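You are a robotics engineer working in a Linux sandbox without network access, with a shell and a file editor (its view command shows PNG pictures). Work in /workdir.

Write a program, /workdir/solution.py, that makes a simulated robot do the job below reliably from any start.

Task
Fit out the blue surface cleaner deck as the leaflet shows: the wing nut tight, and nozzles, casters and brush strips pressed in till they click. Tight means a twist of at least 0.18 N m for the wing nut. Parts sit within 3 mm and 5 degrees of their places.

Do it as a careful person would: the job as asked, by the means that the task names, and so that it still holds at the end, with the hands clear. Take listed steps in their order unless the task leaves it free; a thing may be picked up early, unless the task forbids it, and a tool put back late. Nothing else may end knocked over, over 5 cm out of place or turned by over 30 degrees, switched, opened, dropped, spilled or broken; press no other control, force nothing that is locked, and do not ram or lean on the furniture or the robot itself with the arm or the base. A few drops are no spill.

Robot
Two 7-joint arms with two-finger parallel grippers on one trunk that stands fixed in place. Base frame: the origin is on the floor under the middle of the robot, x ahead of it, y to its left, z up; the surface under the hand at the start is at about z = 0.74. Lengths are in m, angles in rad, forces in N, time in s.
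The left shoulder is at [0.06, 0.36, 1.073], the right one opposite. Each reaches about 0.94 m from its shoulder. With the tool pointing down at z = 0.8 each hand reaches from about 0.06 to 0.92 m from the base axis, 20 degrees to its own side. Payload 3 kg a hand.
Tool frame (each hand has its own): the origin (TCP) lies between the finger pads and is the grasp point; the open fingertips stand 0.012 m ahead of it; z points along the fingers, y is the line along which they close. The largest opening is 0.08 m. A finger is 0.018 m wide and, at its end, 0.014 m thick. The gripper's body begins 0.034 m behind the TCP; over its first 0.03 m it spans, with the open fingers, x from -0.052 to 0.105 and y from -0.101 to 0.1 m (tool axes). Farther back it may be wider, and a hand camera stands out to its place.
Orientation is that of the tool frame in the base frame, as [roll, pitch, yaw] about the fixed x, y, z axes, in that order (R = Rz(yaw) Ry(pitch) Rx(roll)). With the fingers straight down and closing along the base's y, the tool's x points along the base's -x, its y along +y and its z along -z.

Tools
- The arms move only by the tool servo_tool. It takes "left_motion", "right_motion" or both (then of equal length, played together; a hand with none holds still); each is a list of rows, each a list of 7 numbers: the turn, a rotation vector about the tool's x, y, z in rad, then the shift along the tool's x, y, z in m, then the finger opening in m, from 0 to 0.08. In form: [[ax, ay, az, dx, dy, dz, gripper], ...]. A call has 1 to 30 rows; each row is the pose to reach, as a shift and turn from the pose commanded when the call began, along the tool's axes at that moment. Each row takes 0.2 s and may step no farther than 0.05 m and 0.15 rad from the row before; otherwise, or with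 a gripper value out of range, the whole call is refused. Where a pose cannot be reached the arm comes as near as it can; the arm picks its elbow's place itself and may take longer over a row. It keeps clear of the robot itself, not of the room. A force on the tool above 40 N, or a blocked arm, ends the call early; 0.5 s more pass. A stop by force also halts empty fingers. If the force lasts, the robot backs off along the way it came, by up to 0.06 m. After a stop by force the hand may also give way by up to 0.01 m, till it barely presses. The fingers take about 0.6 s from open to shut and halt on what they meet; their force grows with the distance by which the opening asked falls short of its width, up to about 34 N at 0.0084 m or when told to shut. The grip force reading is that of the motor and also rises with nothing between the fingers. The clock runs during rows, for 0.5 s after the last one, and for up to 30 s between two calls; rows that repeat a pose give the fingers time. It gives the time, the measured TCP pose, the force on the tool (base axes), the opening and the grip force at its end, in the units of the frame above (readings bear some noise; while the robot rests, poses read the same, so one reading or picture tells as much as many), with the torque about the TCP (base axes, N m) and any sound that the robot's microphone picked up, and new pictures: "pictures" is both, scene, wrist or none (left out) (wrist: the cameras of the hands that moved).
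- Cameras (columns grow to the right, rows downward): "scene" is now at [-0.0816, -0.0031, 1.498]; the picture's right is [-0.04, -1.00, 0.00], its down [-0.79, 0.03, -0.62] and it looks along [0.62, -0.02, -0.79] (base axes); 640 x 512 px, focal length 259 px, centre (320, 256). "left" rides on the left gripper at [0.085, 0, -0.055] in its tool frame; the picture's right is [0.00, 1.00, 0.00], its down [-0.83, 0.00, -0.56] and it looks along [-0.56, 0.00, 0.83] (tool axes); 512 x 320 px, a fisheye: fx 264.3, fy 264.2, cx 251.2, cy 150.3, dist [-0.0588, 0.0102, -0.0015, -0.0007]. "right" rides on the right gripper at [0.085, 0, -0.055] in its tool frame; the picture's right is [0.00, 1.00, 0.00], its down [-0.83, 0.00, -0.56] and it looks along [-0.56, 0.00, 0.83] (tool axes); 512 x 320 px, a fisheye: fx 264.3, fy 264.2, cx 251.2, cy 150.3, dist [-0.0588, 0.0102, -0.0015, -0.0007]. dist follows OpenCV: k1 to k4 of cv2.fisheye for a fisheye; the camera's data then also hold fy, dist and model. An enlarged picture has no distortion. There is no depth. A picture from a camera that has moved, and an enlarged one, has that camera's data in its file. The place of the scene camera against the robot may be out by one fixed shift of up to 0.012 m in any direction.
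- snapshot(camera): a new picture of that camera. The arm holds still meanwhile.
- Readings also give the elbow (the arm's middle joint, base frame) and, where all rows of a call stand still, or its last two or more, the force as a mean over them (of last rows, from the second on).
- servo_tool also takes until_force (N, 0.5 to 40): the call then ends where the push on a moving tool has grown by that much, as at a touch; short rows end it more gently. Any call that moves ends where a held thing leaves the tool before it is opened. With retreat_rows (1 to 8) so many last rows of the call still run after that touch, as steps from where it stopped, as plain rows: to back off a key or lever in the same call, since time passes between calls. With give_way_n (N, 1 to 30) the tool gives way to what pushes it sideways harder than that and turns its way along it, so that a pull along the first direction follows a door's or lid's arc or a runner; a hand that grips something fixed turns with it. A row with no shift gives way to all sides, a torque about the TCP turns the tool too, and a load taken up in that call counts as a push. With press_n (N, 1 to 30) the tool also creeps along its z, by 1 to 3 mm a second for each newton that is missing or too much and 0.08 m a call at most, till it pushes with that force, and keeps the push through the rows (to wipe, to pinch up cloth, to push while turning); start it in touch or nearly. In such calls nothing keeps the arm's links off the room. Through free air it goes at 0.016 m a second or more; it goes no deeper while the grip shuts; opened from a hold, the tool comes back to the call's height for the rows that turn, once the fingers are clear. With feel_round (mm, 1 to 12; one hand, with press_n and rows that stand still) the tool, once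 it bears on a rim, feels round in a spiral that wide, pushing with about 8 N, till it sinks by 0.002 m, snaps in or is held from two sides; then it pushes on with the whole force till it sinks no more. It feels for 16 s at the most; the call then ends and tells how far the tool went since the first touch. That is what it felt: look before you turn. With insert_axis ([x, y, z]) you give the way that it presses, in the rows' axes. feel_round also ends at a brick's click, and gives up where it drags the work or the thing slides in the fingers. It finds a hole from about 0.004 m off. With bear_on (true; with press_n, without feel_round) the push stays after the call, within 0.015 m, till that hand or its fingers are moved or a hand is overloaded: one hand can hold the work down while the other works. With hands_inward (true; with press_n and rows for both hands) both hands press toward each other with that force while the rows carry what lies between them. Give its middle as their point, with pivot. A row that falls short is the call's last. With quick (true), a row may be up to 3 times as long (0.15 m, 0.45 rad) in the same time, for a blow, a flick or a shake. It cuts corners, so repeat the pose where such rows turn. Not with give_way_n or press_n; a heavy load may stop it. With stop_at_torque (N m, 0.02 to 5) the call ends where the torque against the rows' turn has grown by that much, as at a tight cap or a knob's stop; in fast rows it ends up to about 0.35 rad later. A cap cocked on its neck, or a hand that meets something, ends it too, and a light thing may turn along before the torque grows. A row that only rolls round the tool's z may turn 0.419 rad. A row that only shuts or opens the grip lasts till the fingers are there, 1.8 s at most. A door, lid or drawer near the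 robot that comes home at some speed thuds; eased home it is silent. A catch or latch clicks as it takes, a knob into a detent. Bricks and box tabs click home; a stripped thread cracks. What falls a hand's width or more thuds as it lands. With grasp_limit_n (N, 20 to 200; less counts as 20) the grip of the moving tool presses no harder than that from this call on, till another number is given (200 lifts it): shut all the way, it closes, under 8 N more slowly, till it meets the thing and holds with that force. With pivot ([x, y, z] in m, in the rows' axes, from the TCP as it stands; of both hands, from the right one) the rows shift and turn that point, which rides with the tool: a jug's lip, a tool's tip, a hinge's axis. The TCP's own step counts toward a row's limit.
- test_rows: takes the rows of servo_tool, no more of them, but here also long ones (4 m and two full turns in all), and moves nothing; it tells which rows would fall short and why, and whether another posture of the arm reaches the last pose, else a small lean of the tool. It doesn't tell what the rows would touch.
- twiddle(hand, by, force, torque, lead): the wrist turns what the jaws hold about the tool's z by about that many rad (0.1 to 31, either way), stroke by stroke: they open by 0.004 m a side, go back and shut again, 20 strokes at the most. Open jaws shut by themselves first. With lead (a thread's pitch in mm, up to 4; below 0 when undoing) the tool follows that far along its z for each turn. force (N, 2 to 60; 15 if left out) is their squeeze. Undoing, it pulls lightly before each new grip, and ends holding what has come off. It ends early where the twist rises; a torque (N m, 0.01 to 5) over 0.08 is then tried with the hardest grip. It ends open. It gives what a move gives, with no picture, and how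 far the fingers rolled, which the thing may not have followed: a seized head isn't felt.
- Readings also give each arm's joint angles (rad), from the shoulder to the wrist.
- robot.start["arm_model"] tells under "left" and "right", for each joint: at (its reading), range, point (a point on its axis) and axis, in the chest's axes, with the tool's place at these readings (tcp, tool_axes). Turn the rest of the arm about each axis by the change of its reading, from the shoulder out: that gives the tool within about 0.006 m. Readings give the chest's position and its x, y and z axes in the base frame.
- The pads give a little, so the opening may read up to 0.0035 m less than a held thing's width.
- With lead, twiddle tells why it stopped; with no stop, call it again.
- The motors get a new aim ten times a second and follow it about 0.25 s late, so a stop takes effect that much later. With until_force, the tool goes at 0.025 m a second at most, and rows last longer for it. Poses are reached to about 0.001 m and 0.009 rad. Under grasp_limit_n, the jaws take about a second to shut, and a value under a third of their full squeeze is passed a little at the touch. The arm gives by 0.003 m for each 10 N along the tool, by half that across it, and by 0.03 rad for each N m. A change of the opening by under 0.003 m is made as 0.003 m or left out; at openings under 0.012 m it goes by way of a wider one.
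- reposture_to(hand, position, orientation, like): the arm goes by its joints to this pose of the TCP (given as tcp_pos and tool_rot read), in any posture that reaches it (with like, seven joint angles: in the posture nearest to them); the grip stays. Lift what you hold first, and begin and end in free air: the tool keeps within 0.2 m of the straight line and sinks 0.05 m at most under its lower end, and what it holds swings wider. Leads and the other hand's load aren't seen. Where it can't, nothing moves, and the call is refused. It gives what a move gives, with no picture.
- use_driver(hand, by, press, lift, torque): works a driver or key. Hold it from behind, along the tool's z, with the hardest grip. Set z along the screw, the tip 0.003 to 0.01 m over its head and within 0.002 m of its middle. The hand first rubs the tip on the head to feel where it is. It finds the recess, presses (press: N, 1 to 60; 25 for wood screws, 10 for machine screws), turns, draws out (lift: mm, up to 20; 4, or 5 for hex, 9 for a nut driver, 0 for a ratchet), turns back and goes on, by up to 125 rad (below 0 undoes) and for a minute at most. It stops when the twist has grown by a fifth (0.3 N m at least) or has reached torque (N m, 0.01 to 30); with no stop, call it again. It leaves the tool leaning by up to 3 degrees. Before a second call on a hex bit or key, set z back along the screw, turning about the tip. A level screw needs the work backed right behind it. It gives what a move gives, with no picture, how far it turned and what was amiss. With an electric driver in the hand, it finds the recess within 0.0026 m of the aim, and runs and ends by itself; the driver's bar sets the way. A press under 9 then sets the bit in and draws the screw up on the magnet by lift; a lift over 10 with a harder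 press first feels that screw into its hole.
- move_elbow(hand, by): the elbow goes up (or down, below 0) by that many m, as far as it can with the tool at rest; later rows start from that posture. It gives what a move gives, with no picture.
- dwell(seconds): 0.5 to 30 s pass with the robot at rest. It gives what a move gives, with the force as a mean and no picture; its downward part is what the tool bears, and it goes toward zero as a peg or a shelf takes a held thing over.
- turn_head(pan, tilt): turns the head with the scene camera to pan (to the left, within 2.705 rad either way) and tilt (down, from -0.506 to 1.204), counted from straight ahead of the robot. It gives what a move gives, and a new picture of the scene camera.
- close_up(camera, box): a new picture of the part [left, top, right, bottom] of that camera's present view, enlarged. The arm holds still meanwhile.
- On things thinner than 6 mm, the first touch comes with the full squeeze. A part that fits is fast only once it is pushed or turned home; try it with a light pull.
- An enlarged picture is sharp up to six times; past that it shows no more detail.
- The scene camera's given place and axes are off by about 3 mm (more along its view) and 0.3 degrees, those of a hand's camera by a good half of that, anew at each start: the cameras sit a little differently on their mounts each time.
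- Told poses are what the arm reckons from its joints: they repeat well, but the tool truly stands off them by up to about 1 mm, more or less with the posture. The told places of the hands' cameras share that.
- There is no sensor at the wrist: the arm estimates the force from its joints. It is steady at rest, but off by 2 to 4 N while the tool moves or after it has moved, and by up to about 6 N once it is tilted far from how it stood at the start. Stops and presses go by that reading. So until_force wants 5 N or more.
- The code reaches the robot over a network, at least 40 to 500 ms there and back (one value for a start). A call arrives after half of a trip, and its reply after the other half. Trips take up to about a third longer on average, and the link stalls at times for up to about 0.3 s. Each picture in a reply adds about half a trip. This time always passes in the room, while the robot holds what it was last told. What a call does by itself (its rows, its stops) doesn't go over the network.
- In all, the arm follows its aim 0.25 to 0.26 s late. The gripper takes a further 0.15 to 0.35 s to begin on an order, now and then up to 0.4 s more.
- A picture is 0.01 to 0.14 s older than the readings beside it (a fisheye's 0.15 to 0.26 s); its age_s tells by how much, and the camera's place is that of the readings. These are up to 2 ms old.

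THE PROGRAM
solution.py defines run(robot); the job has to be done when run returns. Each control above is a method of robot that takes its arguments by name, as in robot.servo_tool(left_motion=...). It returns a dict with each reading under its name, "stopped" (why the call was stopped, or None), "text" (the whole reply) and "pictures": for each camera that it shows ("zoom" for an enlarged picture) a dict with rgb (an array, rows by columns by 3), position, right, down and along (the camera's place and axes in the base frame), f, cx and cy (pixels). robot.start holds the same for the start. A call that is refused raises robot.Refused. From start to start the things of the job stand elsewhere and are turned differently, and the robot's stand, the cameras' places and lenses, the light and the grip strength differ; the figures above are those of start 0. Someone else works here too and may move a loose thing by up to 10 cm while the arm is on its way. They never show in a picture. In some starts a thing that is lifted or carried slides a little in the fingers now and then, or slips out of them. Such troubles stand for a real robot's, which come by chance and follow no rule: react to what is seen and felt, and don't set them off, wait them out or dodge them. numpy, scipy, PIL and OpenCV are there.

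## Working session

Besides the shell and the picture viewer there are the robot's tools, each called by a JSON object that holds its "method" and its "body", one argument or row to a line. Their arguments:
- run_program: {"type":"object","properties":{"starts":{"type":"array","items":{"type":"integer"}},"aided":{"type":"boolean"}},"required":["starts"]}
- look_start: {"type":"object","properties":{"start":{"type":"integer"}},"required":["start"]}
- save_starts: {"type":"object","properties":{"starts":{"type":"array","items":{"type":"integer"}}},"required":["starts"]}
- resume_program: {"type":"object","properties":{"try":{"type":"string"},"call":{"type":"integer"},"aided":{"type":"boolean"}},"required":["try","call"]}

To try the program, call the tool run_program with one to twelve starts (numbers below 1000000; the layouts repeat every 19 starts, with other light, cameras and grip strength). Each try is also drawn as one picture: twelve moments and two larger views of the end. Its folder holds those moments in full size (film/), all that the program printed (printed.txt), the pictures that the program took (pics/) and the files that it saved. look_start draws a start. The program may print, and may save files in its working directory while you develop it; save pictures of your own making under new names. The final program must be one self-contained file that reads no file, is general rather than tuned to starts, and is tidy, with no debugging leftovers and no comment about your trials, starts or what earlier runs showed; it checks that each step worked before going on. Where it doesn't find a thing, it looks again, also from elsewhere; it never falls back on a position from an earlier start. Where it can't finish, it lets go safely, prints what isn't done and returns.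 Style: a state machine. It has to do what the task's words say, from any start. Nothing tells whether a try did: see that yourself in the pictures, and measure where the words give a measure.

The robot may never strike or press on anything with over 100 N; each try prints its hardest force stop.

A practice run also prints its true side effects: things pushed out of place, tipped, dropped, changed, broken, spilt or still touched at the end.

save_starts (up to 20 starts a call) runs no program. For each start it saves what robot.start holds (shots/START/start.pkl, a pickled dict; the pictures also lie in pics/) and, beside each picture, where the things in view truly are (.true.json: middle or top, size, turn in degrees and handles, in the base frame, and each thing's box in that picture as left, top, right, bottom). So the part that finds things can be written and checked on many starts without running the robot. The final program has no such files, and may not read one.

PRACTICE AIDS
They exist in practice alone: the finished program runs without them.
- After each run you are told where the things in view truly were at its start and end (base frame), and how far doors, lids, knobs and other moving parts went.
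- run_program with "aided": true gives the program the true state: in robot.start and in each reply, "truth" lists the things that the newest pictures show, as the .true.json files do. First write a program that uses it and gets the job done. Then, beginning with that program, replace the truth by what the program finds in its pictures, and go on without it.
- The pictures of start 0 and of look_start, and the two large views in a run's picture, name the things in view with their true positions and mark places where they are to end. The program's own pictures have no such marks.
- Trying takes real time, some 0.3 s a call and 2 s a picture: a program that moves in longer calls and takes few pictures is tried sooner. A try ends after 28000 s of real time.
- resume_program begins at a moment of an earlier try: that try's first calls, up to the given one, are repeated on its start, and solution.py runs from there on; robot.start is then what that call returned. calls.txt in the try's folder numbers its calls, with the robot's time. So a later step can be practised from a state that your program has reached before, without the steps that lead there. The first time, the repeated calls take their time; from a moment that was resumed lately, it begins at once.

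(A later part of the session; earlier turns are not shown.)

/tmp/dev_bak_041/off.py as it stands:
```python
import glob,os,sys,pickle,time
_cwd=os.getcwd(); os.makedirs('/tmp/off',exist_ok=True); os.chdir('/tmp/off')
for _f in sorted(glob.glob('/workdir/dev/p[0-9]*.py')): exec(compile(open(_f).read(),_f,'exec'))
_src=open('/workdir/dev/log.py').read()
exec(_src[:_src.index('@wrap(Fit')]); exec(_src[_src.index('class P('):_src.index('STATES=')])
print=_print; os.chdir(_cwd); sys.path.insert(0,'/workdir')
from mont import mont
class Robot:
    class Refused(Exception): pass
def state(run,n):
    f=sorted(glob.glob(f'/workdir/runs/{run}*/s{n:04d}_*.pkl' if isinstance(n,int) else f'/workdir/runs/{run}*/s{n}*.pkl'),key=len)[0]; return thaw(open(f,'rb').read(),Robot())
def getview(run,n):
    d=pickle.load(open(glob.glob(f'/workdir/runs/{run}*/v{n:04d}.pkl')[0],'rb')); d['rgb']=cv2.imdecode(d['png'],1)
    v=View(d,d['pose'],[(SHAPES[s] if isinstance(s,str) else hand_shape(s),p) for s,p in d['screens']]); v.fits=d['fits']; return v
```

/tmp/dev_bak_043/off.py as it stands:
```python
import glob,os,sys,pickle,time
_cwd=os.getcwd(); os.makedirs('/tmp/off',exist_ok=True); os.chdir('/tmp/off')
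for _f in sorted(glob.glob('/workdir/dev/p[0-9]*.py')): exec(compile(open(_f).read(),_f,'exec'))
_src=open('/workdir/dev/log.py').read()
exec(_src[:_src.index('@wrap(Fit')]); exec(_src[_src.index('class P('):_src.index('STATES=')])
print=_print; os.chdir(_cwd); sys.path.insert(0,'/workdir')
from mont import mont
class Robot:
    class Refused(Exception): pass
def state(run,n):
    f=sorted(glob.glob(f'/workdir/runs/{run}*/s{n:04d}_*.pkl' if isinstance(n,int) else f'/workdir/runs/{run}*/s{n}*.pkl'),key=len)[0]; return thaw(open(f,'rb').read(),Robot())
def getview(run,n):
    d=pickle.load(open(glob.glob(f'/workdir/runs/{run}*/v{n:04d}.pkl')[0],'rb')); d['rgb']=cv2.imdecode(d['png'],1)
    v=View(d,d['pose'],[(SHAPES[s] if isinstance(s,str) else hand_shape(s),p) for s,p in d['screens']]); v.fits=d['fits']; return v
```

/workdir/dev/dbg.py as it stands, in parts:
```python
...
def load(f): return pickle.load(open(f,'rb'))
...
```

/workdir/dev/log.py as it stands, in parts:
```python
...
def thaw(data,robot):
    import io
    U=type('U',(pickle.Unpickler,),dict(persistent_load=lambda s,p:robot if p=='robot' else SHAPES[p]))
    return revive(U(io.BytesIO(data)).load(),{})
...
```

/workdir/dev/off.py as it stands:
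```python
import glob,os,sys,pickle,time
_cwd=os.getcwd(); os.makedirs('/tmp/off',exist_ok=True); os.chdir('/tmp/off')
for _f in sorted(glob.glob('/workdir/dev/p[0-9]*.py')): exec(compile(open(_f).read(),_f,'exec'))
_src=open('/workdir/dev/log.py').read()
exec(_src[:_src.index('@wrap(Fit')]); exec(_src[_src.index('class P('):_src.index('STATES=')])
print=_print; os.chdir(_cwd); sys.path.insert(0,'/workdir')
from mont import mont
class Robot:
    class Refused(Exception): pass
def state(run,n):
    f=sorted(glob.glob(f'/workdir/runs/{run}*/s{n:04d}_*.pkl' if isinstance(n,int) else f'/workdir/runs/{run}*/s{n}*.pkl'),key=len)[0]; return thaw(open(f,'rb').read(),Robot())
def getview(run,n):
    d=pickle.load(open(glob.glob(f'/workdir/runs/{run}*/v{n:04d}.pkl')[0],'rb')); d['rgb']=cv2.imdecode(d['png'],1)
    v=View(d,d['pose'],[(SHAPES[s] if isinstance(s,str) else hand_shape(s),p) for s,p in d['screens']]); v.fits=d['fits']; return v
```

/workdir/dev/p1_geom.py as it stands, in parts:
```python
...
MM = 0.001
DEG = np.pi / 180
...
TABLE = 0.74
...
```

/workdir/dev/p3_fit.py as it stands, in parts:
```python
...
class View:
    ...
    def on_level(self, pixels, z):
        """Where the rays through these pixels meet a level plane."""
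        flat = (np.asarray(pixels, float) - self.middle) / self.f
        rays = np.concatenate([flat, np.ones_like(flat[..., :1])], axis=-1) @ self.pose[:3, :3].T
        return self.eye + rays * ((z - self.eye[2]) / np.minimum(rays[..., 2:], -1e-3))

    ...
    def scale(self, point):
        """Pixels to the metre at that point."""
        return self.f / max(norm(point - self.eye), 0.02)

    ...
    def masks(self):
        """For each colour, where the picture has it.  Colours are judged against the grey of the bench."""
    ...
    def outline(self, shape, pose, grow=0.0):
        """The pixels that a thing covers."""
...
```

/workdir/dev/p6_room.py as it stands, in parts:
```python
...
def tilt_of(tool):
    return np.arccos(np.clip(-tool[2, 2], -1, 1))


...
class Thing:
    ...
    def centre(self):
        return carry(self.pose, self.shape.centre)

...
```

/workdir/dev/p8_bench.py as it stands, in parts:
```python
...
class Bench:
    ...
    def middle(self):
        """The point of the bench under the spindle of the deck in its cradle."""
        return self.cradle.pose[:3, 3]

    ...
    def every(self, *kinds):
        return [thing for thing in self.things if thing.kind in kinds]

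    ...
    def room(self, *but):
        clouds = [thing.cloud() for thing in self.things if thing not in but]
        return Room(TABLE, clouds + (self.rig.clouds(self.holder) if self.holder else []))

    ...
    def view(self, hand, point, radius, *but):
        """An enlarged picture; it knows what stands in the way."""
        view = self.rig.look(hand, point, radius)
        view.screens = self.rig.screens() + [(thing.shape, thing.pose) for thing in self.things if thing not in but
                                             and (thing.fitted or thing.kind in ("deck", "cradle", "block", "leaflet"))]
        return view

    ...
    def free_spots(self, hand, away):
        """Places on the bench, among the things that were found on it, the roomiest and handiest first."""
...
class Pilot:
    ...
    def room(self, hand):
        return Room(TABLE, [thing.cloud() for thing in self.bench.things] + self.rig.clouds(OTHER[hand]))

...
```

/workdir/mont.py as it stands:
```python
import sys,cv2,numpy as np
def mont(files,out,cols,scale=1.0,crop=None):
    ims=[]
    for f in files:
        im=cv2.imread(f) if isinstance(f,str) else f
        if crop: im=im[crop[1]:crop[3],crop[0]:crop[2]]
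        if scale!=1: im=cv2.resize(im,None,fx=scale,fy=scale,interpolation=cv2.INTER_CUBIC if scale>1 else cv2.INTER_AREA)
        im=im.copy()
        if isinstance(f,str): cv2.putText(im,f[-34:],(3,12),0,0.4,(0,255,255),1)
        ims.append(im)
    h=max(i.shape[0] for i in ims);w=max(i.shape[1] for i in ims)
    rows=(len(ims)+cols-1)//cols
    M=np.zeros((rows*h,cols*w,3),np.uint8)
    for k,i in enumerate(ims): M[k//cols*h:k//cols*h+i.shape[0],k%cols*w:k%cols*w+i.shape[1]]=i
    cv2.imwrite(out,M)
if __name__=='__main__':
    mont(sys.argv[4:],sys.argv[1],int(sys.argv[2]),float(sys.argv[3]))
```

```bash
cd /workdir; ls runs/049_start23/s0*.pkl | xargs -n1 basename | tail -n +27 | tr '\n' ' '; echo; ls runs/049_start25/s0*.pkl | xargs -n1 basename | tail -n +28| tr '\n' ' '; ls runs/049_start23 | grep -v "^[sv]0"; cat > /tmp/a.py <<'E'
exec(open('/workdir/dev/off.py').read())
import glob
for run in ('049_start23','049_start25'):
    f=sorted(glob.glob(f'/workdir/runs/{run}/s*_lay_down.pkl'))
    for g in (f[0],f[-1]):
        job=thaw(open(g,'rb').read(),Robot())
        if isinstance(job,tuple): job=job[0]
        b=job.bench
        print(g, 'deck',b.middle.round(3))
        print([(t.kind,*t.centre[:2].round(2).tolist()) for t in b.things if t.kind in('clutter','block','bearing','bar','nut')])
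        hand=job.hand; load=job.rig.loads[hand]
        print(hand,load.thing.kind,'tilt',tilt_of(job.lay@load.grip.pose)/DEG, job.lay[:3,3].round(3), len(job.pilot.failed))
        spots=b.free_spots(hand,job.lay[:3,3]); room=b.room()
        print(np.round(spots,2)[:,:2].tolist())
E
python /tmp/a.py
```

```text
s0156_search.pkl s0170_search.pkl s0176_search.pkl s0192_choose.pkl s0192_make_room.pkl s0192_pick.pkl s0196_choose.pkl s0196_recover.pkl s0196_search.pkl s0211_choose.pkl s0211_make_room.pkl s0211_pick.pkl s0220_give_up.pkl s0220_lay_down.pkl s0220_lay_down2.pkl s0220_lay_down22.pkl s0220_lay_down222.pkl s0220_lay_down2222.pkl s0220_lay_down22222.pkl s0220_lay_down222222.pkl s0220_lay_down2222222.pkl s0220_lay_down22222222.pkl s0220_lay_down222222222.pkl s0220_lay_down2222222222.pkl s0220_lay_down22222222222.pkl s0220_lay_down222222222222.pkl s0220_lay_down2222222222222.pkl s0220_lay_down22222222222222.pkl s0220_recover.pkl s0220_recover2.pkl s0220_recover22.pkl s0220_recover222.pkl s0220_recover2222.pkl s0220_recover22222.pkl s0220_recover222222.pkl s0220_recover2222222.pkl s0220_recover22222222.pkl s0220_recover222222222.pkl s0220_recover2222222222.pkl s0220_recover22222222222.pkl s0220_recover222222222222.pkl s0223_finish.pkl 
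s0132_search.pkl s0138_choose.pkl s0138_lower_deck.pkl s0138_uncover.pkl s0153_check_deck.pkl s0166_choose.pkl s0166_make_room.pkl s0166_next_step.pkl s0166_pick.pkl s0173_give_up.pkl s0173_lay_down.pkl s0173_lay_down2.pkl s0173_lay_down22.pkl s0173_lay_down222.pkl s0173_lay_down2222.pkl s0173_lay_down22222.pkl s0173_lay_down222222.pkl s0173_lay_down2222222.pkl s0173_lay_down22222222.pkl s0173_lay_down222222222.pkl s0173_lay_down2222222222.pkl s0173_lay_down22222222222.pkl s0173_lay_down222222222222.pkl s0173_lay_down2222222222222.pkl s0173_lay_down22222222222222.pkl s0173_lay_down222222222222222.pkl s0173_recover.pkl s0173_recover2.pkl s0173_recover22.pkl s0173_recover222.pkl s0173_recover2222.pkl s0173_recover22222.pkl s0173_recover222222.pkl s0173_recover2222222.pkl s0173_recover22222222.pkl s0173_recover222222222.pkl s0173_recover2222222222.pkl s0173_recover22222222222.pkl s0173_recover222222222222.pkl s0173_recover2222222222222.pkl s0176_finish.pkl calls.txt
film
film.png
log.txt
pics
printed.txt
solution.py
/workdir/runs/049_start23/s0220_lay_down.pkl deck [ 0.715 -0.068  0.74 ]
[('block', 0.74, -0.32), ('clutter', 0.48, -0.24), ('nut', 0.59, -0.4), ('clutter', 0.56, -0.49), ('clutter', 0.79, -0.54), ('clutter', 0.68, 0.47), ('clutter', 0.64, -0.54), ('bearing', 0.56, -0.49)]
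right bar tilt 14.266934873516583 [ 0.731 -0.445  0.74 ] 1
[[0.85, 0.25], [0.59, -0.32], [0.6, -0.27], [0.63, -0.45], [0.54, -0.2], [0.79, 0.48], [0.8, 0.53], [0.85, 0.14], [0.86, 0.2], [0.97, -0.24], [0.88, 0.29], [0.55, -0.13], [0.91, -0.22], [0.83, 0.45], [0.63, -0.23], [0.74, 0.34]]
/workdir/runs/049_start23/s0220_lay_down.pkl deck [ 0.715 -0.068  0.74 ]
[('block', 0.74, -0.32), ('clutter', 0.48, -0.24), ('nut', 0.59, -0.4), ('clutter', 0.56, -0.49), ('clutter', 0.79, -0.54), ('clutter', 0.68, 0.47), ('clutter', 0.64, -0.54), ('bearing', 0.56, -0.49)]
right bar tilt 14.266934873516583 [ 0.731 -0.445  0.74 ] 1
[[0.85, 0.25], [0.59, -0.32], [0.6, -0.27], [0.63, -0.45], [0.54, -0.2], [0.79, 0.48], [0.8, 0.53], [0.85, 0.14], [0.86, 0.2], [0.97, -0.24], [0.88, 0.29], [0.55, -0.13], [0.91, -0.22], [0.83, 0.45], [0.63, -0.23], [0.74, 0.34]]
/workdir/runs/049_start25/s0125_lay_down.pkl deck [ 0.666 -0.019  0.74 ]
[('nut', 0.52, -0.21), ('bar', 0.62, -0.47), ('clutter', 0.71, -0.52), ('clutter', 0.6, -0.19), ('clutter', 0.63, 0.51), ('clutter', 0.93, 0.37), ('block', 0.69, -0.28), ('clutter', 0.44, 0.15), ('bearing', 0.67, 0.22)]
right caster tilt 21.204891134384244 [ 0.705 -0.201  0.753] 0
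[[0.59, -0.4], [0.92, -0.21], [0.56, -0.25], [0.74, 0.52], [0.5, -0.11], [0.51, -0.18], [0.77, 0.56], [0.77, 0.34], [0.83, 0.38], [0.84, -0.19], [0.56, -0.2], [0.57, -0.35], [0.59, 0.16], [0.72, 0.47], [1.04, 0.38], [0.78, 0.61]]
/workdir/runs/049_start25/s0173_lay_down.pkl deck [ 0.666 -0.019  0.74 ]
[('nut', 0.52, -0.21), ('clutter', 0.71, -0.52), ('clutter', 0.6, -0.19), ('clutter', 0.63, 0.51), ('clutter', 0.93, 0.37), ('block', 0.69, -0.28), ('clutter', 0.44, 0.15), ('bearing', 0.67, -0.02)]
right bar tilt 0.3556795133351653 [ 0.623 -0.471  0.74 ] 0
[[0.92, -0.21], [0.56, -0.25], [0.74, 0.52], [0.5, -0.11], [0.51, -0.18], [0.77, 0.56], [0.77, 0.34], [0.83, 0.38], [0.84, -0.19], [0.56, -0.2], [0.59, 0.16], [0.72, 0.47], [0.57, -0.34], [1.04, 0.38], [0.78, 0.61], [0.74, -0.19]]
```

View /workdir/runs/049_start23/film.png

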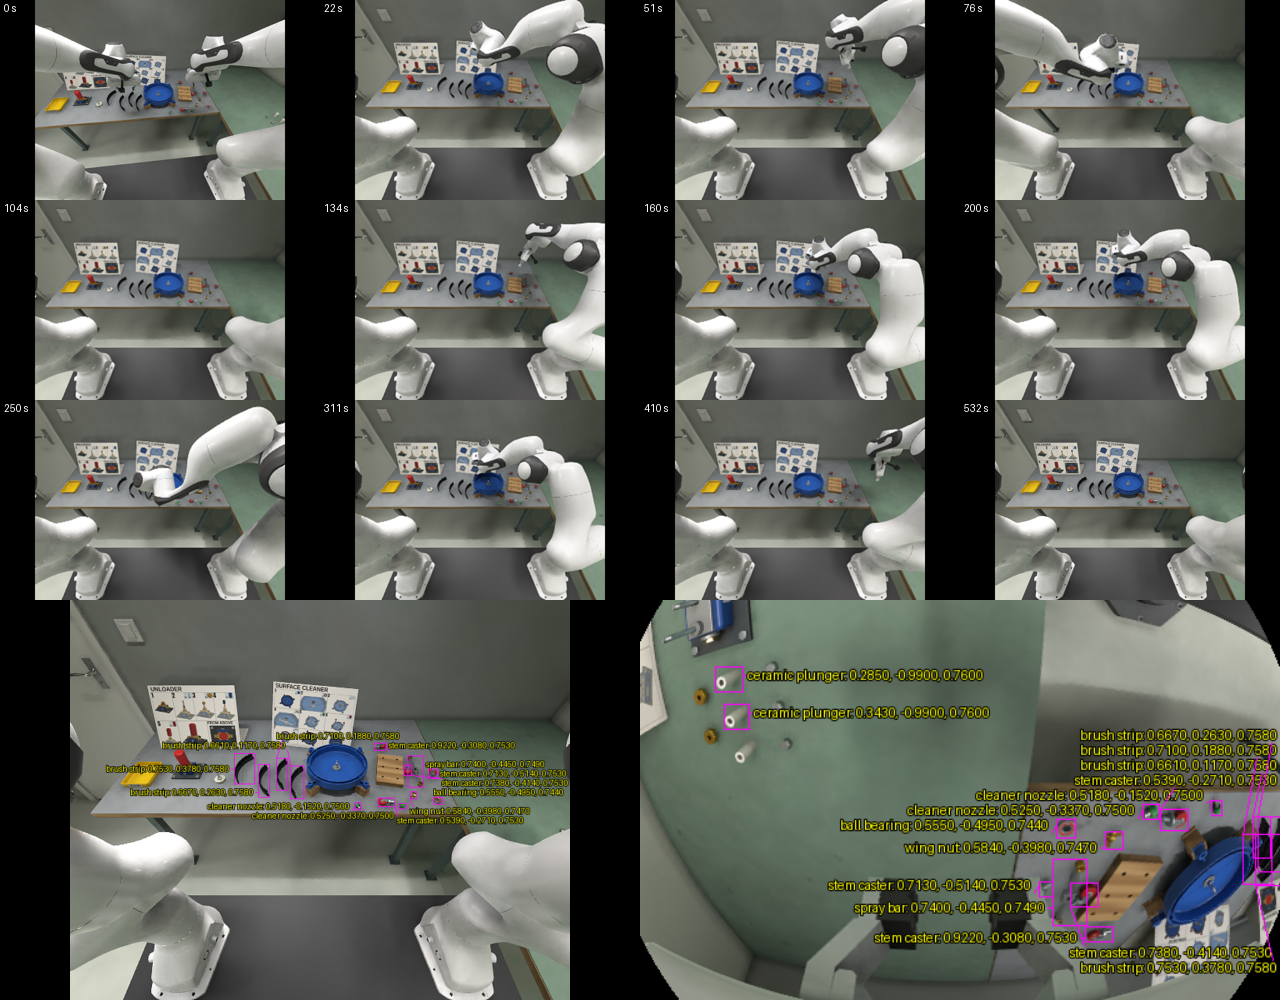

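```bash
cd /workdir; cat lg.sh ll.sh; ./lg.sh 049_start23 | cut -c1-150 | head -70
```

```text
#!/bin/bash
# lg.sh RUN [from-call] [to-call] : brief log
awk -v a=${2:-0} -v b=${3:-99999} '$1>=a && $1<=b' /workdir/runs/$1*/log.txt | grep -E "== (pick|hand_over|seat|lay_down|make_room|search|lift_deck|uncover|lower_deck|check_deck|tighten|give_up)|##|Error" | cut -c1-150 | sed 's/  */ /g'
#!/bin/bash
awk -v a=${2:-0} -v b=${3:-99999} '$1>=a && $1<=b' /workdir/runs/$1*/log.txt | sed "s/[a-z]* joints allow.*]//" | cut -c1-5,12-190 | sed 's/  */ /g'
 101 246 == search
 105 253 == search
 108 259 == search
 113 269 == search
 116 276 == search
 119 281 == search
 125 292 == search
 130 300 == search
 136 309 == search
 143 322 == search
 156 357 == search
 170 409 == search
 176 424 == search
 192 529 == make_room
 192 537 == pick bar right tilt 15 cost 2.1 at [0.68, -0.441, 0.755] spot [-50.0, 0.0, 8.0] w 12 aside
 196 556 ## pick: the bar is not where it was
 196 556 == search
 211 614 == make_room
 211 625 == pick bar right tilt 15 cost 2.1 at [0.681, -0.445, 0.755] spot [-50.0, 0.0, 8.0] w 12 aside
 220 646 == lay_down
 220 651 ## lay_down: the right arm finds no clear way
 220 651 == lay_down
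 220 653 ## lay_down: there is no room to lay the bar down
 220 653 == lay_down
 220 655 ## lay_down: there is no room to lay the bar down
 220 655 == lay_down
 220 657 ## lay_down: there is no room to lay the bar down
 220 657 == lay_down
 220 659 ## lay_down: there is no room to lay the bar down
 220 659 == lay_down
 220 660 ## lay_down: there is no room to lay the bar down
 220 660 == lay_down
 220 662 ## lay_down: there is no room to lay the bar down
 220 662 == lay_down
 220 663 ## lay_down: there is no room to lay the bar down
 220 663 == lay_down
 220 665 ## lay_down: there is no room to lay the bar down
 220 665 == lay_down
 220 667 ## lay_down: there is no room to lay the bar down
 220 667 == lay_down
 220 669 ## lay_down: there is no room to lay the bar down
 220 670 == lay_down
 220 673 ## lay_down: there is no room to lay the bar down
 220 673 == lay_down
 220 676 ## lay_down: there is no room to lay the bar down
 220 676 == lay_down
 220 679 ## lay_down: there is no room to lay the bar down
 220 679 == give_up
 220 679 == lay_down
 220 682 ## there is no room to lay the bar down
 223 697 ## not done: bearing, bar, nut, nozzle, nozzle, caster, caster, caster, caster, strip, strip, strip, strip
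```

```bash
cd /workdir; ls shots | head -40 | tr '\n' ' '; python - <<'E'
import json,glob,numpy as np
for s in range(19):
    seen={}
    for f in glob.glob(f'/workdir/shots/{s}/**/*.true.json',recursive=True):
        d=json.load(open(f))
        for t in (d if isinstance(d,list) else d.get('things',[])):
            p=t.get('middle') or t.get('top')
            if p: seen[(t['name'],tuple(np.round(p,2)))]=t
    if s==0: print([ (k[0],k[1],v.get('size')) for k,v in seen.items()])
    deck=[k[1] for k in seen if 'deck' in k[0]]
    parts=[k for k in seen if any(w in k[0] for w in('strip','caster','cleaner nozzle','wing nut','spray bar','ball bearing'))]
    oth=[k for k in seen if k not in parts and k[1][1]>-0.7 and abs(k[1][1])<1.0]
    if deck:
        print(s,[ (k[0][:10],tuple((np.array(k[1])-deck[0])[:2].round(2).tolist())) for k in oth if 'deck' not in k[0]])
E
```

```text
0 1 10 11 12 13 14 15 16 17 18 2 3 4 5 6 7 8 9 []
```

```bash
cd /workdir; find shots/0 -type f | head; python - <<'E'
import json,glob
f=sorted(glob.glob('/workdir/shots/0/**/*true.json',recursive=True))
print(f)
d=json.load(open(f[0])); print(type(d), str(d)[:1500])
E
```

```text
shots/0/start.pkl
shots/0/pics/000_scene.png
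shots/0/pics/000_left.json
shots/0/pics/000_left.png
shots/0/pics/000_scene.json
shots/0/pics/000_scene.true.json
shots/0/pics/000_right.true.json
shots/0/pics/000_right.png
shots/0/pics/000_left.true.json
shots/0/pics/000_right.json
['/workdir/shots/0/pics/000_left.true.json', '/workdir/shots/0/pics/000_right.true.json', '/workdir/shots/0/pics/000_scene.true.json']
<class 'dict'> {'time_s': 0.0, 'things': [{'name': 'ball bearing', 'centre': [0.351, -0.113, 0.744], 'size': [0.032, 0.032, 0.009], 'yaw': 126.0, 'tilt': 0, 'foot_top_z': [0.74, 0.749], 'box': [126, 11, 150, 35]}, {'name': 'spray bar', 'centre': [0.569, -0.439, 0.749], 'size': [0.203, 0.026, 0.018], 'yaw': 0.0, 'tilt': 0, 'foot_top_z': [0.74, 0.758], 'box': [22, 100, 59, 181]}, {'name': 'wing nut', 'centre': [0.401, -0.32, 0.747], 'size': [0.04, 0.015, 0.02], 'yaw': -104.0, 'tilt': 90, 'foot_top_z': [0.74, 0.755], 'box': [43, 61, 61, 79]}, {'name': 'cleaner nozzle', 'centre': [0.668, -0.521, 0.75], 'size': [0.021, 0.021, 0.028], 'yaw': 29.0, 'tilt': 90, 'foot_top_z': [0.74, 0.761], 'box': [31, 170, 40, 181]}, {'name': 'cleaner nozzle', 'centre': [0.345, -0.249, 0.75], 'size': [0.021, 0.021, 0.028], 'yaw': 151.0, 'tilt': 90, 'foot_top_z': [0.74, 0.761], 'box': [63, 25, 79, 46]}, {'name': 'stem caster', 'centre': [0.699, -0.168, 0.753], 'size': [0.036, 0.026, 0.065], 'yaw': 82.0, 'tilt': 92, 'foot_top_z': [0.738, 0.767], 'box': [137, 193, 154, 206]}, {'name': 'stem caster', 'centre': [0.401, -0.412, 0.753], 'size': [0.036, 0.026, 0.065], 'yaw': -102.0, 'tilt': 92, 'foot_top_z': [0.738, 0.767], 'box': [13, 59, 35, 96]}, {'name': 'stem caster', 'centre': [0.564, -0.251, 0.753], 'size': [0.036, 0.026, 0.065], 'yaw': -111.0, 'tilt': 92, 'foot_top_z': [0.738, 0.767], 'box': [87, 133, 97, 157]}, {'name': 'stem caster',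 'centre': [0.536, -0.506, 0.753], 'size': [0.036, 0.026, 0.065], 'yaw': -33.0, '
```

```bash
cd /workdir; cat mont.py | head -30; grep -n "white" dev/p1_geom.py dev/p3_fit.py dev/p3_more.py dev/p2_shapes.py; grep -n "clutter" dev/p*.py; sed -n '/^class View/,/^class /p' dev/p1_geom.py dev/p3_fit.py | head -150
```

```text
import sys,cv2,numpy as np
def mont(files,out,cols,scale=1.0,crop=None):
    ims=[]
    for f in files:
        im=cv2.imread(f) if isinstance(f,str) else f
        if crop: im=im[crop[1]:crop[3],crop[0]:crop[2]]
        if scale!=1: im=cv2.resize(im,None,fx=scale,fy=scale,interpolation=cv2.INTER_CUBIC if scale>1 else cv2.INTER_AREA)
        im=im.copy()
        if isinstance(f,str): cv2.putText(im,f[-34:],(3,12),0,0.4,(0,255,255),1)
        ims.append(im)
    h=max(i.shape[0] for i in ims);w=max(i.shape[1] for i in ims)
    rows=(len(ims)+cols-1)//cols
    M=np.zeros((rows*h,cols*w,3),np.uint8)
    for k,i in enumerate(ims): M[k//cols*h:k//cols*h+i.shape[0],k%cols*w:k%cols*w+i.shape[1]]=i
    cv2.imwrite(out,M)
if __name__=='__main__':
    mont(sys.argv[4:],sys.argv[1],int(sys.argv[2]),float(sys.argv[3]))
dev/p3_fit.py:9:           "white": ((0, 360), (0, 0.3), (1.25, 9))}
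dev/p3_more.py:215:    ("leaflet", "white", (78, 0, 135), (40000, 300000), [[None]], 10, 0.5))}
dev/p2_shapes.py:151:          "clutter": Shape([Solid(lathe([(25, 0), (25, 70)]))], step=8, spacing=4)}
dev/p8_bench.py:177:            if thing.kind != "clutter" and norm(thing.centre - cloud[0]) < thing.shape.radius + 0.2:
dev/p8_bench.py:271:                self.things.append(Thing("clutter", shift(*point[:2], TABLE)))
class View:
    """A picture without distortion, with its camera's pose and the things that hide parts of it."""

    def __init__(self, picture, pose, screens=()):
        self.rgb = np.asarray(picture["rgb"])
        self.f = picture["f"]
        self.middle = np.array([picture["cx"], picture["cy"]]) - 0.5
        self.size = np.array(self.rgb.shape[1::-1])
        self.pose, self.eye = pose, pose[:3, 3]
        self.screens, self.known = list(screens), []
        self.slopes = {}

    def project(self, points):
        local = (np.asarray(points) - self.eye) @ self.pose[:3, :3]
        return self.middle + self.f * local[..., :2] / np.maximum(local[..., 2:], 1e-3)

    def on_level(self, pixels, z):
        """Where the rays through these pixels meet a level plane."""
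        flat = (np.asarray(pixels, float) - self.middle) / self.f
        rays = np.concatenate([flat, np.ones_like(flat[..., :1])], axis=-1) @ self.pose[:3, :3].T
        return self.eye + rays * ((z - self.eye[2]) / np.minimum(rays[..., 2:], -1e-3))

    def shows(self, points, owner=None):
        """Which points are in the picture and hidden by nothing, leaving aside the shape that they belong to."""
        pixels = self.project(points)
        shown = np.all((pixels >= 2) & (pixels <= self.size - 3), axis=-1)
        for shape, pose in self.screens:
            if shape is not owner:
                back = inverse(pose)
                shown[shown] = ~shape.hidden(carry(back, points[shown]), carry(back, self.eye))
        return shown

    def scale(self, point):
        """Pixels to the metre at that point."""
        return self.f / max(norm(point - self.eye), 0.02)

    def masks(self):
        """For each colour, where the picture has it.  Colours are judged against the grey of the bench."""
        soft = cv2.GaussianBlur(self.rgb.astype(np.float32), (0, 0), 0.7) + 1
        width, height = self.size // 5
        inner = soft[height:-height, width:-width]
        plain = inner[(np.ptp(inner, axis=2) < 0.2 * inner.max(axis=2)) & (inner.max(axis=2) > 50)]
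        grey = np.median(plain, axis=0) if len(plain) > 2000 else np.float32(110)
        hue, depth, light = cv2.split(cv2.cvtColor(soft / grey, cv2.COLOR_RGB2HSV))
        masks = {colour: ((hue - hues[0]) % 360 <= hues[1] - hues[0]) & (depth >= depths[0]) & (depth <= depths[1])
                 & (light >= lights[0]) & (light <= lights[1]) for colour, (hues, depths, lights) in COLOURS.items()}
        widest = int(min(0.055 * self.scale(self.on_level(self.size / 2, TABLE)), 250))
        masks["black"] &= light < 0.58 * cv2.morphologyEx(light, cv2.MORPH_CLOSE, np.ones((widest, widest)))
        return masks

    def outline(self, shape, pose, grow=0.0):
        """The pixels that a thing covers."""
        mask = np.zeros(self.size[::-1], np.uint8)
        for solid in shape.solids:
            corners = carry(pose, solid.corners)
            if ((corners - self.eye) @ self.pose[:3, 2]).min() > 0.01:
                cv2.fillConvexPoly(mask, cv2.convexHull(np.round(self.project(corners)).astype(np.int32)), 1)
        return cv2.distanceTransform(1 - mask, cv2.DIST_L2, 3) <= grow * self.scale(self.on_level(self.size / 2, TABLE))

    def covered(self, shape):
        """The pixels of the things of that shape which are known already."""
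        return np.any([self.outline(shape, pose, 3 * MM) for other, pose in self.known if other is shape], axis=0)

    def blobs(self, colour, z, skip=False):
        """The patches of a colour, large ones first: the middle pixel of each, and its area at about that height."""
        mask = (self.masks[colour] & ~np.asarray(skip)).astype(np.uint8)
        _, _, stats, middles = cv2.connectedComponentsWithStats(cv2.morphologyEx(mask, cv2.MORPH_CLOSE, np.ones((3, 3))))
        return [(middle, count / self.scale(self.on_level(middle, z)) ** 2)
                for middle, count in sorted(zip(middles[1:], stats[1:, 4]), key=lambda blob: -blob[1]) if count > 5]

    def slope(self, blur):
        """The picture's slopes along its columns and rows, at about that blur."""
        level = int(np.clip(round(2 * np.log2(max(blur, 0.7))), -1, 7))
        if level not in self.slopes:
            sigma = 2 ** (level / 2)
            soft = cv2.GaussianBlur(self.rgb.astype(np.float32), (0, 0), sigma)
            gain = np.hypot(sigma, 1.0) * 2.5 / 8
            self.slopes[level] = [cv2.Sobel(soft, cv2.CV_32F, *d) * gain for d in ((1, 0), (0, 1))]
        return self.slopes[level]


def sample(image, pixels):
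    pixels = pixels.astype(np.float32)
    return cv2.remap(image, pixels[..., 0], pixels[..., 1], cv2.INTER_LINEAR, borderMode=cv2.BORDER_REPLICATE)


class Match:
```

```bash
cd /workdir; cat > /tmp/a.py <<'E'
exec(open('/workdir/dev/off.py').read())
ims=[]
for run in ('049_start19','049_start21','049_start23','049_start24','049_start25','049_start26'):
    job=state(run,'*_next_step'); job=job[0] if isinstance(job,tuple) else job
    deck=job.bench.middle
    print(run,[(tuple((t.centre-deck)[:2].round(2).tolist())) for t in job.bench.every('clutter')])
    best=None
    for f in sorted(glob.glob(f'/workdir/runs/{run}/v*.pkl'))[:80]:
        n=int(f[-8:-4]); d=pickle.load(open(f,'rb'))
        if d['f']<330 and d['pose'][2,3]>1.05 and d['pose'][2,3]<1.3 and abs(d['pose'][1,3]-deck[1]-0.36)<0.12:
            best=n;break
    if best is not None:
        v=getview(run,best); im=v.rgb[...,::-1].copy() if False else v.rgb.copy()
        m=v.masks['white']; im2=im[...,::-1].copy()
        cs,_=cv2.findContours(np.uint8(m),cv2.RETR_LIST,cv2.CHAIN_APPROX_NONE); cv2.drawContours(im2,cs,-1,(255,0,255),1)
        ims.append(im2); print(im.shape,v.f)
mont(ims,'/workdir/v/a.png',3,0.8)
E
python /tmp/a.py
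```

```text
049_start19 [(-0.24, -0.16), (-0.21, -0.45), (-0.2, -0.28), (0.08, -0.46), (-0.1, -0.44), (-0.04, 0.53)]
(512, 512, 3) 317.7
049_start21 [(-0.21, -0.46), (-0.2, -0.28), (-0.13, -0.35), (-0.04, 0.53), (-0.22, 0.52), (-0.14, 0.26), (-0.2, 0.2)]
(512, 512, 3) 317.7
049_start23 [(-0.23, -0.17), (-0.16, -0.42), (0.07, -0.48), (-0.04, 0.53)]
(512, 512, 3) 317.7
049_start24 [(-0.25, -0.16), (-0.11, -0.43), (0.09, -0.46), (-0.04, 0.53), (-0.2, -0.06), (-0.16, 0.24)]
(512, 512, 3) 317.7
049_start25 [(0.04, -0.5), (-0.06, -0.17), (-0.03, 0.53), (0.26, 0.39), (-0.22, 0.17)]
(512, 512, 3) 317.7
049_start26 [(-0.23, -0.16), (-0.22, -0.36), (-0.2, -0.47), (0.32, 0.49), (-0.23, -0.28)]
(512, 512, 3) 317.7
```

View /workdir/v/a.png

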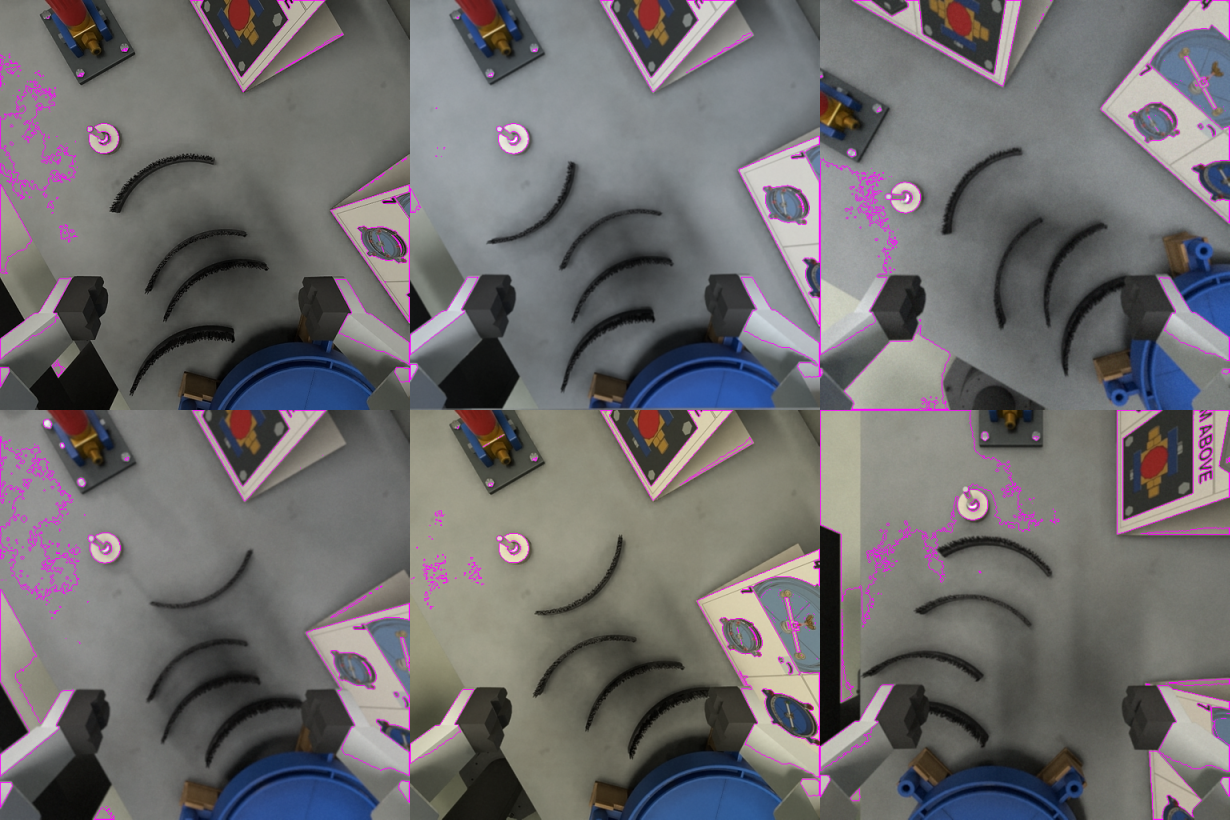

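```bash
cd /workdir; sed -n 1,12p dev/p3_fit.py; grep -n '"white"' dev/p*.py; cat > /tmp/a.py <<'E'
exec(open('/workdir/dev/off.py').read())
runs=sorted(set(os.path.dirname(f) for f in glob.glob('/workdir/runs/04*/s*_next_step.pkl')))
def bright(view):
    light=cv2.GaussianBlur(view.rgb.max(axis=2).astype(np.float32),(0,0),0.7)
    widest=int(min(0.06*view.scale(view.on_level(view.size/2,TABLE)),250))
    return light>1.3*cv2.morphologyEx(light,cv2.MORPH_OPEN,np.ones((widest,widest)))
for r in runs:
    run=os.path.basename(r)
    try: job=state(run,'*_next_step'); job=job[0] if isinstance(job,tuple) else job
    except Exception as e: continue
    b=job.bench; deck=b.middle; out=[]; nv=0
    b.things=[t for t in b.things if t.kind in('deck','cradle','leaflet')]
    for f in sorted(glob.glob(f'{r}/v*.pkl'))[:150]:
        n=int(f[-8:-4]); d=pickle.load(open(f,'rb'))
        if not(d['f']<330 and d['pose'][2,3]<1.3): continue
        v=getview(run,n); nv+=1
        skip=np.any([v.outline(s,p,7*MM) for s,p in v.screens],axis=0)
        m=np.uint8(bright(v)&v.masks['white']&~skip)
        for c in cv2.findContours(m,cv2.RETR_EXTERNAL,cv2.CHAIN_APPROX_NONE)[0]:
            if len(c)<20: continue
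            pts=v.on_level(c[:,0,:],TABLE+0.01)[:,:2]
            (x,y),rad=cv2.minEnclosingCircle(np.float32(pts*1000)); area=cv2.contourArea(np.float32(pts*1000))
            if 600<area<4000 and area/(np.pi*rad*rad)>0.4: out.append((round(x/1000-deck[0],2),round(y/1000-deck[1],2),int(area),round(area/(np.pi*rad*rad),2)))
    print(run,nv,[tuple(map(float,o)) for o in out])
E
python /tmp/a.py
```

```text
# ---------------------------------------------------------------- pictures

# Ranges of hue, saturation and lightness; the bench has lightness 1.
COLOURS = {"red": ((-20, 10), (0.33, 1), (0.3, 9)), "green": ((100, 160), (0.47, 1), (0.25, 9)),
           "brass": ((35, 64), (0.56, 1), (0.4, 9)), "wood": ((12, 44), (0.16, 0.68), (0.5, 9)),
           "blue": ((205, 240), (0.4, 1), (0.3, 9)), "black": ((0, 360), (0, 0.45), (0, 0.6)),
           "white": ((0, 360), (0, 0.3), (1.25, 9))}


def camera_pose(picture):
dev/p3_fit.py:9:           "white": ((0, 360), (0, 0.3), (1.25, 9))}
dev/p3_more.py:215:    ("leaflet", "white", (78, 0, 135), (40000, 300000), [[None]], 10, 0.5))}
dev/p8_bench.py:221:        known = [(thing.shape, thing.pose) for thing in self.things if thing.kind == "leaflet" or colour == "white"
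dev/p8_bench.py:268:        for pixel in self.unexplained(wide, "white", (600 * MM ** 2, 4000 * MM ** 2)):
042_start12 24 [(-0.27, -0.03, 806.0, 0.42), (-0.03, 0.53, 1386.0, 0.73), (-0.05, 0.69, 3006.0, 0.44), (-0.03, -0.76, 1759.0, 0.54), (-0.11, 0.21, 1474.0, 0.47), (0.26, 0.18, 1107.0, 0.42), (-0.03, 0.53, 1360.0, 0.72), (-0.05, 0.7, 3230.0, 0.46), (0.26, 0.18, 1208.0, 0.47)]
042_start16 26 [(-0.04, 0.53, 1328.0, 0.72), (-0.06, -0.48, 749.0, 0.55), (-0.06, -0.47, 734.0, 0.58), (-0.04, 0.53, 1333.0, 0.72), (-0.06, -0.48, 743.0, 0.54), (0.17, 0.05, 1752.0, 0.46), (-0.17, -0.12, 1448.0, 0.44), (0.05, -0.18, 1486.0, 0.42)]
042_start17 30 [(-0.24, -0.07, 756.0, 0.43), (-0.03, 0.54, 984.0, 0.55), (-0.3, -0.09, 1916.0, 0.4), (0.15, 0.13, 641.0, 0.4), (-0.03, 0.54, 1182.0, 0.65), (-0.04, 0.72, 3874.0, 0.59)]
042_start3 8 [(0.17, -0.17, 745.0, 0.94), (-0.33, -0.05, 1909.0, 0.51), (-0.03, 0.53, 1323.0, 0.72), (0.14, 0.2, 741.0, 0.94), (0.08, 0.42, 760.0, 0.95), (-0.03, 0.53, 1381.0, 0.74), (0.18, 0.38, 758.0, 0.94), (-0.03, 0.53, 1352.0, 0.72)]
043_start12 36 [(-0.28, -0.02, 713.0, 0.42), (0.17, -0.13, 1319.0, 0.45), (-0.17, -0.04, 701.0, 0.44), (-0.03, 0.54, 916.0, 0.47), (-0.04, 0.53, 1348.0, 0.72), (-0.28, -0.27, 2160.0, 0.43), (0.26, -0.22, 792.0, 0.94), (0.22, -0.17, 1100.0, 0.48), (0.34, 0.51, 3635.0, 0.42), (-0.4, 0.55, 622.0, 0.45), (-0.04, 0.54, 1389.0, 0.72), (0.25, 0.21, 1952.0, 0.48), (0.18, -0.05, 1485.0, 0.46), (0.18, -0.05, 739.0, 0.49), (-0.04, 0.54, 1275.0, 0.67), (-0.03, 0.54, 1200.0, 0.63), (-0.41, 0.43, 3916.0, 0.45), (-0.4, -0.24, 875.0, 0.48)]
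043_start16 11 [(-0.24, -0.08, 1496.0, 0.64), (-0.03, 0.54, 1021.0, 0.55), (-0.04, 0.54, 1334.0, 0.73)]
043_start17 32 [(-0.27, -0.35, 2935.0, 0.4), (-0.04, 0.54, 1118.0, 0.59), (-0.03, 0.53, 1285.0, 0.71), (0.21, -0.11, 719.0, 0.49), (0.05, -0.34, 1079.0, 0.42), (-0.19, 0.04, 739.0, 0.57), (-0.03, 0.54, 1129.0, 0.61), (-0.03, 0.55, 1394.0, 0.6), (-0.04, 0.18, 1640.0, 0.58), (0.02, 0.18, 1731.0, 0.43), (-0.04, 0.18, 1767.0, 0.55), (0.01, 0.17, 713.0, 0.56)]
043_start3 27 [(0.17, -0.17, 756.0, 0.93), (-0.04, 0.54, 1126.0, 0.59), (-0.44, 0.44, 938.0, 0.46), (0.04, 0.45, 673.0, 0.41), (-0.08, -0.5, 1212.0, 0.42), (0.04, 0.43, 1771.0, 0.49), (-0.06, -0.16, 1084.0, 0.57), (-0.06, -0.16, 1146.0, 0.55), (0.17, -0.16, 1588.0, 0.54), (-0.23, 0.39, 3595.0, 0.44), (-0.04, 0.54, 1216.0, 0.6), (-0.3, -0.13, 1042.0, 0.54), (-0.3, -0.13, 1038.0, 0.51), (-0.23, 0.0, 650.0, 0.45)]
045_start16 17 [(-0.24, -0.07, 801.0, 0.54), (-0.24, -0.15, 1053.0, 0.61), (-0.24, -0.08, 924.0, 0.56), (0.19, -0.33, 742.0, 0.94), (-0.24, -0.08, 873.0, 0.57), (-0.24, -0.15, 1080.0, 0.6), (0.1, -0.38, 1730.0, 0.53), (-0.03, 0.54, 1127.0, 0.62)]
046_start3 15 [(-0.04, 0.54, 1354.0, 0.65), (-0.04, 0.54, 1354.0, 0.64), (-0.04, 0.54, 1136.0, 0.64), (-0.04, 0.54, 1342.0, 0.73), (-0.03, 0.54, 1271.0, 0.71)]
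047_start3 28 [(-0.04, 0.54, 1358.0, 0.64), (-0.04, 0.54, 1359.0, 0.65), (-0.04, 0.55, 1109.0, 0.58), (-0.04, 0.54, 1144.0, 0.57), (-0.04, 0.54, 1158.0, 0.57), (-0.04, 0.54, 1118.0, 0.57)]
048_start3 30 [(-0.18, 0.47, 887.0, 0.46), (-0.04, 0.54, 991.0, 0.49), (-0.04, 0.55, 1015.0, 0.55), (-0.04, 0.55, 1001.0, 0.55), (-0.04, 0.55, 1003.0, 0.55), (-0.04, 0.54, 984.0, 0.51), (-0.04, 0.55, 1066.0, 0.56)]
049_start19 12 [(-0.16, -0.04, 661.0, 0.79), (-0.27, -0.35, 3240.0, 0.42), (-0.17, -0.04, 722.0, 0.92), (-0.04, 0.54, 1078.0, 0.58), (-0.04, 0.54, 1317.0, 0.71)]
049_start21 26 [(-0.13, -0.35, 782.0, 0.92), (-0.13, -0.35, 770.0, 0.92), (-0.03, 0.54, 1101.0, 0.56), (-0.04, 0.54, 1317.0, 0.71), (-0.13, -0.35, 792.0, 0.93), (-0.13, -0.35, 781.0, 0.92), (-0.13, -0.35, 782.0, 0.93), (-0.03, 0.54, 1234.0, 0.63), (-0.04, 0.54, 1342.0, 0.72), (-0.13, -0.35, 784.0, 0.93), (-0.3, -0.44, 776.0, 0.48), (-0.19, 0.18, 2270.0, 0.41)]
049_start23 25 [(-0.16, -0.43, 837.0, 0.93), (-0.47, -0.36, 728.0, 0.44), (-0.07, -0.34, 1549.0, 0.48), (-0.04, 0.53, 1373.0, 0.72), (0.21, -0.06, 2540.0, 0.41), (-0.16, -0.42, 818.0, 0.92), (-0.01, -0.45, 601.0, 0.48), (-0.04, 0.53, 1377.0, 0.73), (-0.16, -0.42, 767.0, 0.78)]
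049_start24 34 [(0.17, -0.13, 882.0, 0.42), (-0.11, -0.43, 764.0, 0.93), (-0.11, -0.43, 773.0, 0.91), (-0.31, -0.06, 1428.0, 0.42), (0.14, 0.17, 620.0, 0.42), (-0.04, 0.54, 1189.0, 0.59), (-0.04, 0.53, 1303.0, 0.69), (-0.11, -0.43, 840.0, 0.93), (-0.09, 0.18, 2400.0, 0.57), (0.21, -0.14, 1031.0, 0.48), (-0.11, -0.43, 769.0, 0.93), (0.16, -0.05, 623.0, 0.43), (-0.11, -0.43, 775.0, 0.91), (-0.31, -0.06, 1423.0, 0.41), (0.14, 0.17, 717.0, 0.42), (-0.04, 0.54, 1281.0, 0.62), (-0.04, 0.54, 1273.0, 0.68), (-0.11, -0.43, 841.0, 0.92), (0.13, 0.17, 600.0, 0.5), (-0.09, 0.18, 2732.0, 0.57), (0.21, -0.14, 1057.0, 0.48), (-0.11, -0.43, 707.0, 0.89), (-0.11, -0.43, 814.0, 0.95), (-0.11, -0.43, 771.0, 0.95), (-0.11, -0.43, 681.0, 0.88), (-0.11, -0.43, 786.0, 0.94), (-0.11, -0.43, 821.0, 0.93), (-0.11, -0.43, 766.0, 0.94), (-0.11, -0.43, 821.0, 0.93), (-0.04, 0.54, 1331.0, 0.67)]
049_start25 17 [(0.11, -0.17, 938.0, 0.43), (-0.02, -0.48, 1050.0, 0.42), (-0.04, 0.54, 952.0, 0.51), (-0.04, 0.54, 1242.0, 0.67), (-0.08, 0.17, 2113.0, 0.43), (-0.14, -0.16, 939.0, 0.43), (0.19, 0.21, 1029.0, 0.43), (-0.11, -0.33, 1292.0, 0.5)]
049_start26 30 [(0.12, -0.36, 807.0, 0.93), (-0.03, 0.54, 1434.0, 0.76), (-0.03, 0.54, 1237.0, 0.63), (0.0, 0.47, 1336.0, 0.41), (-0.35, -0.29, 929.0, 0.43)]
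```

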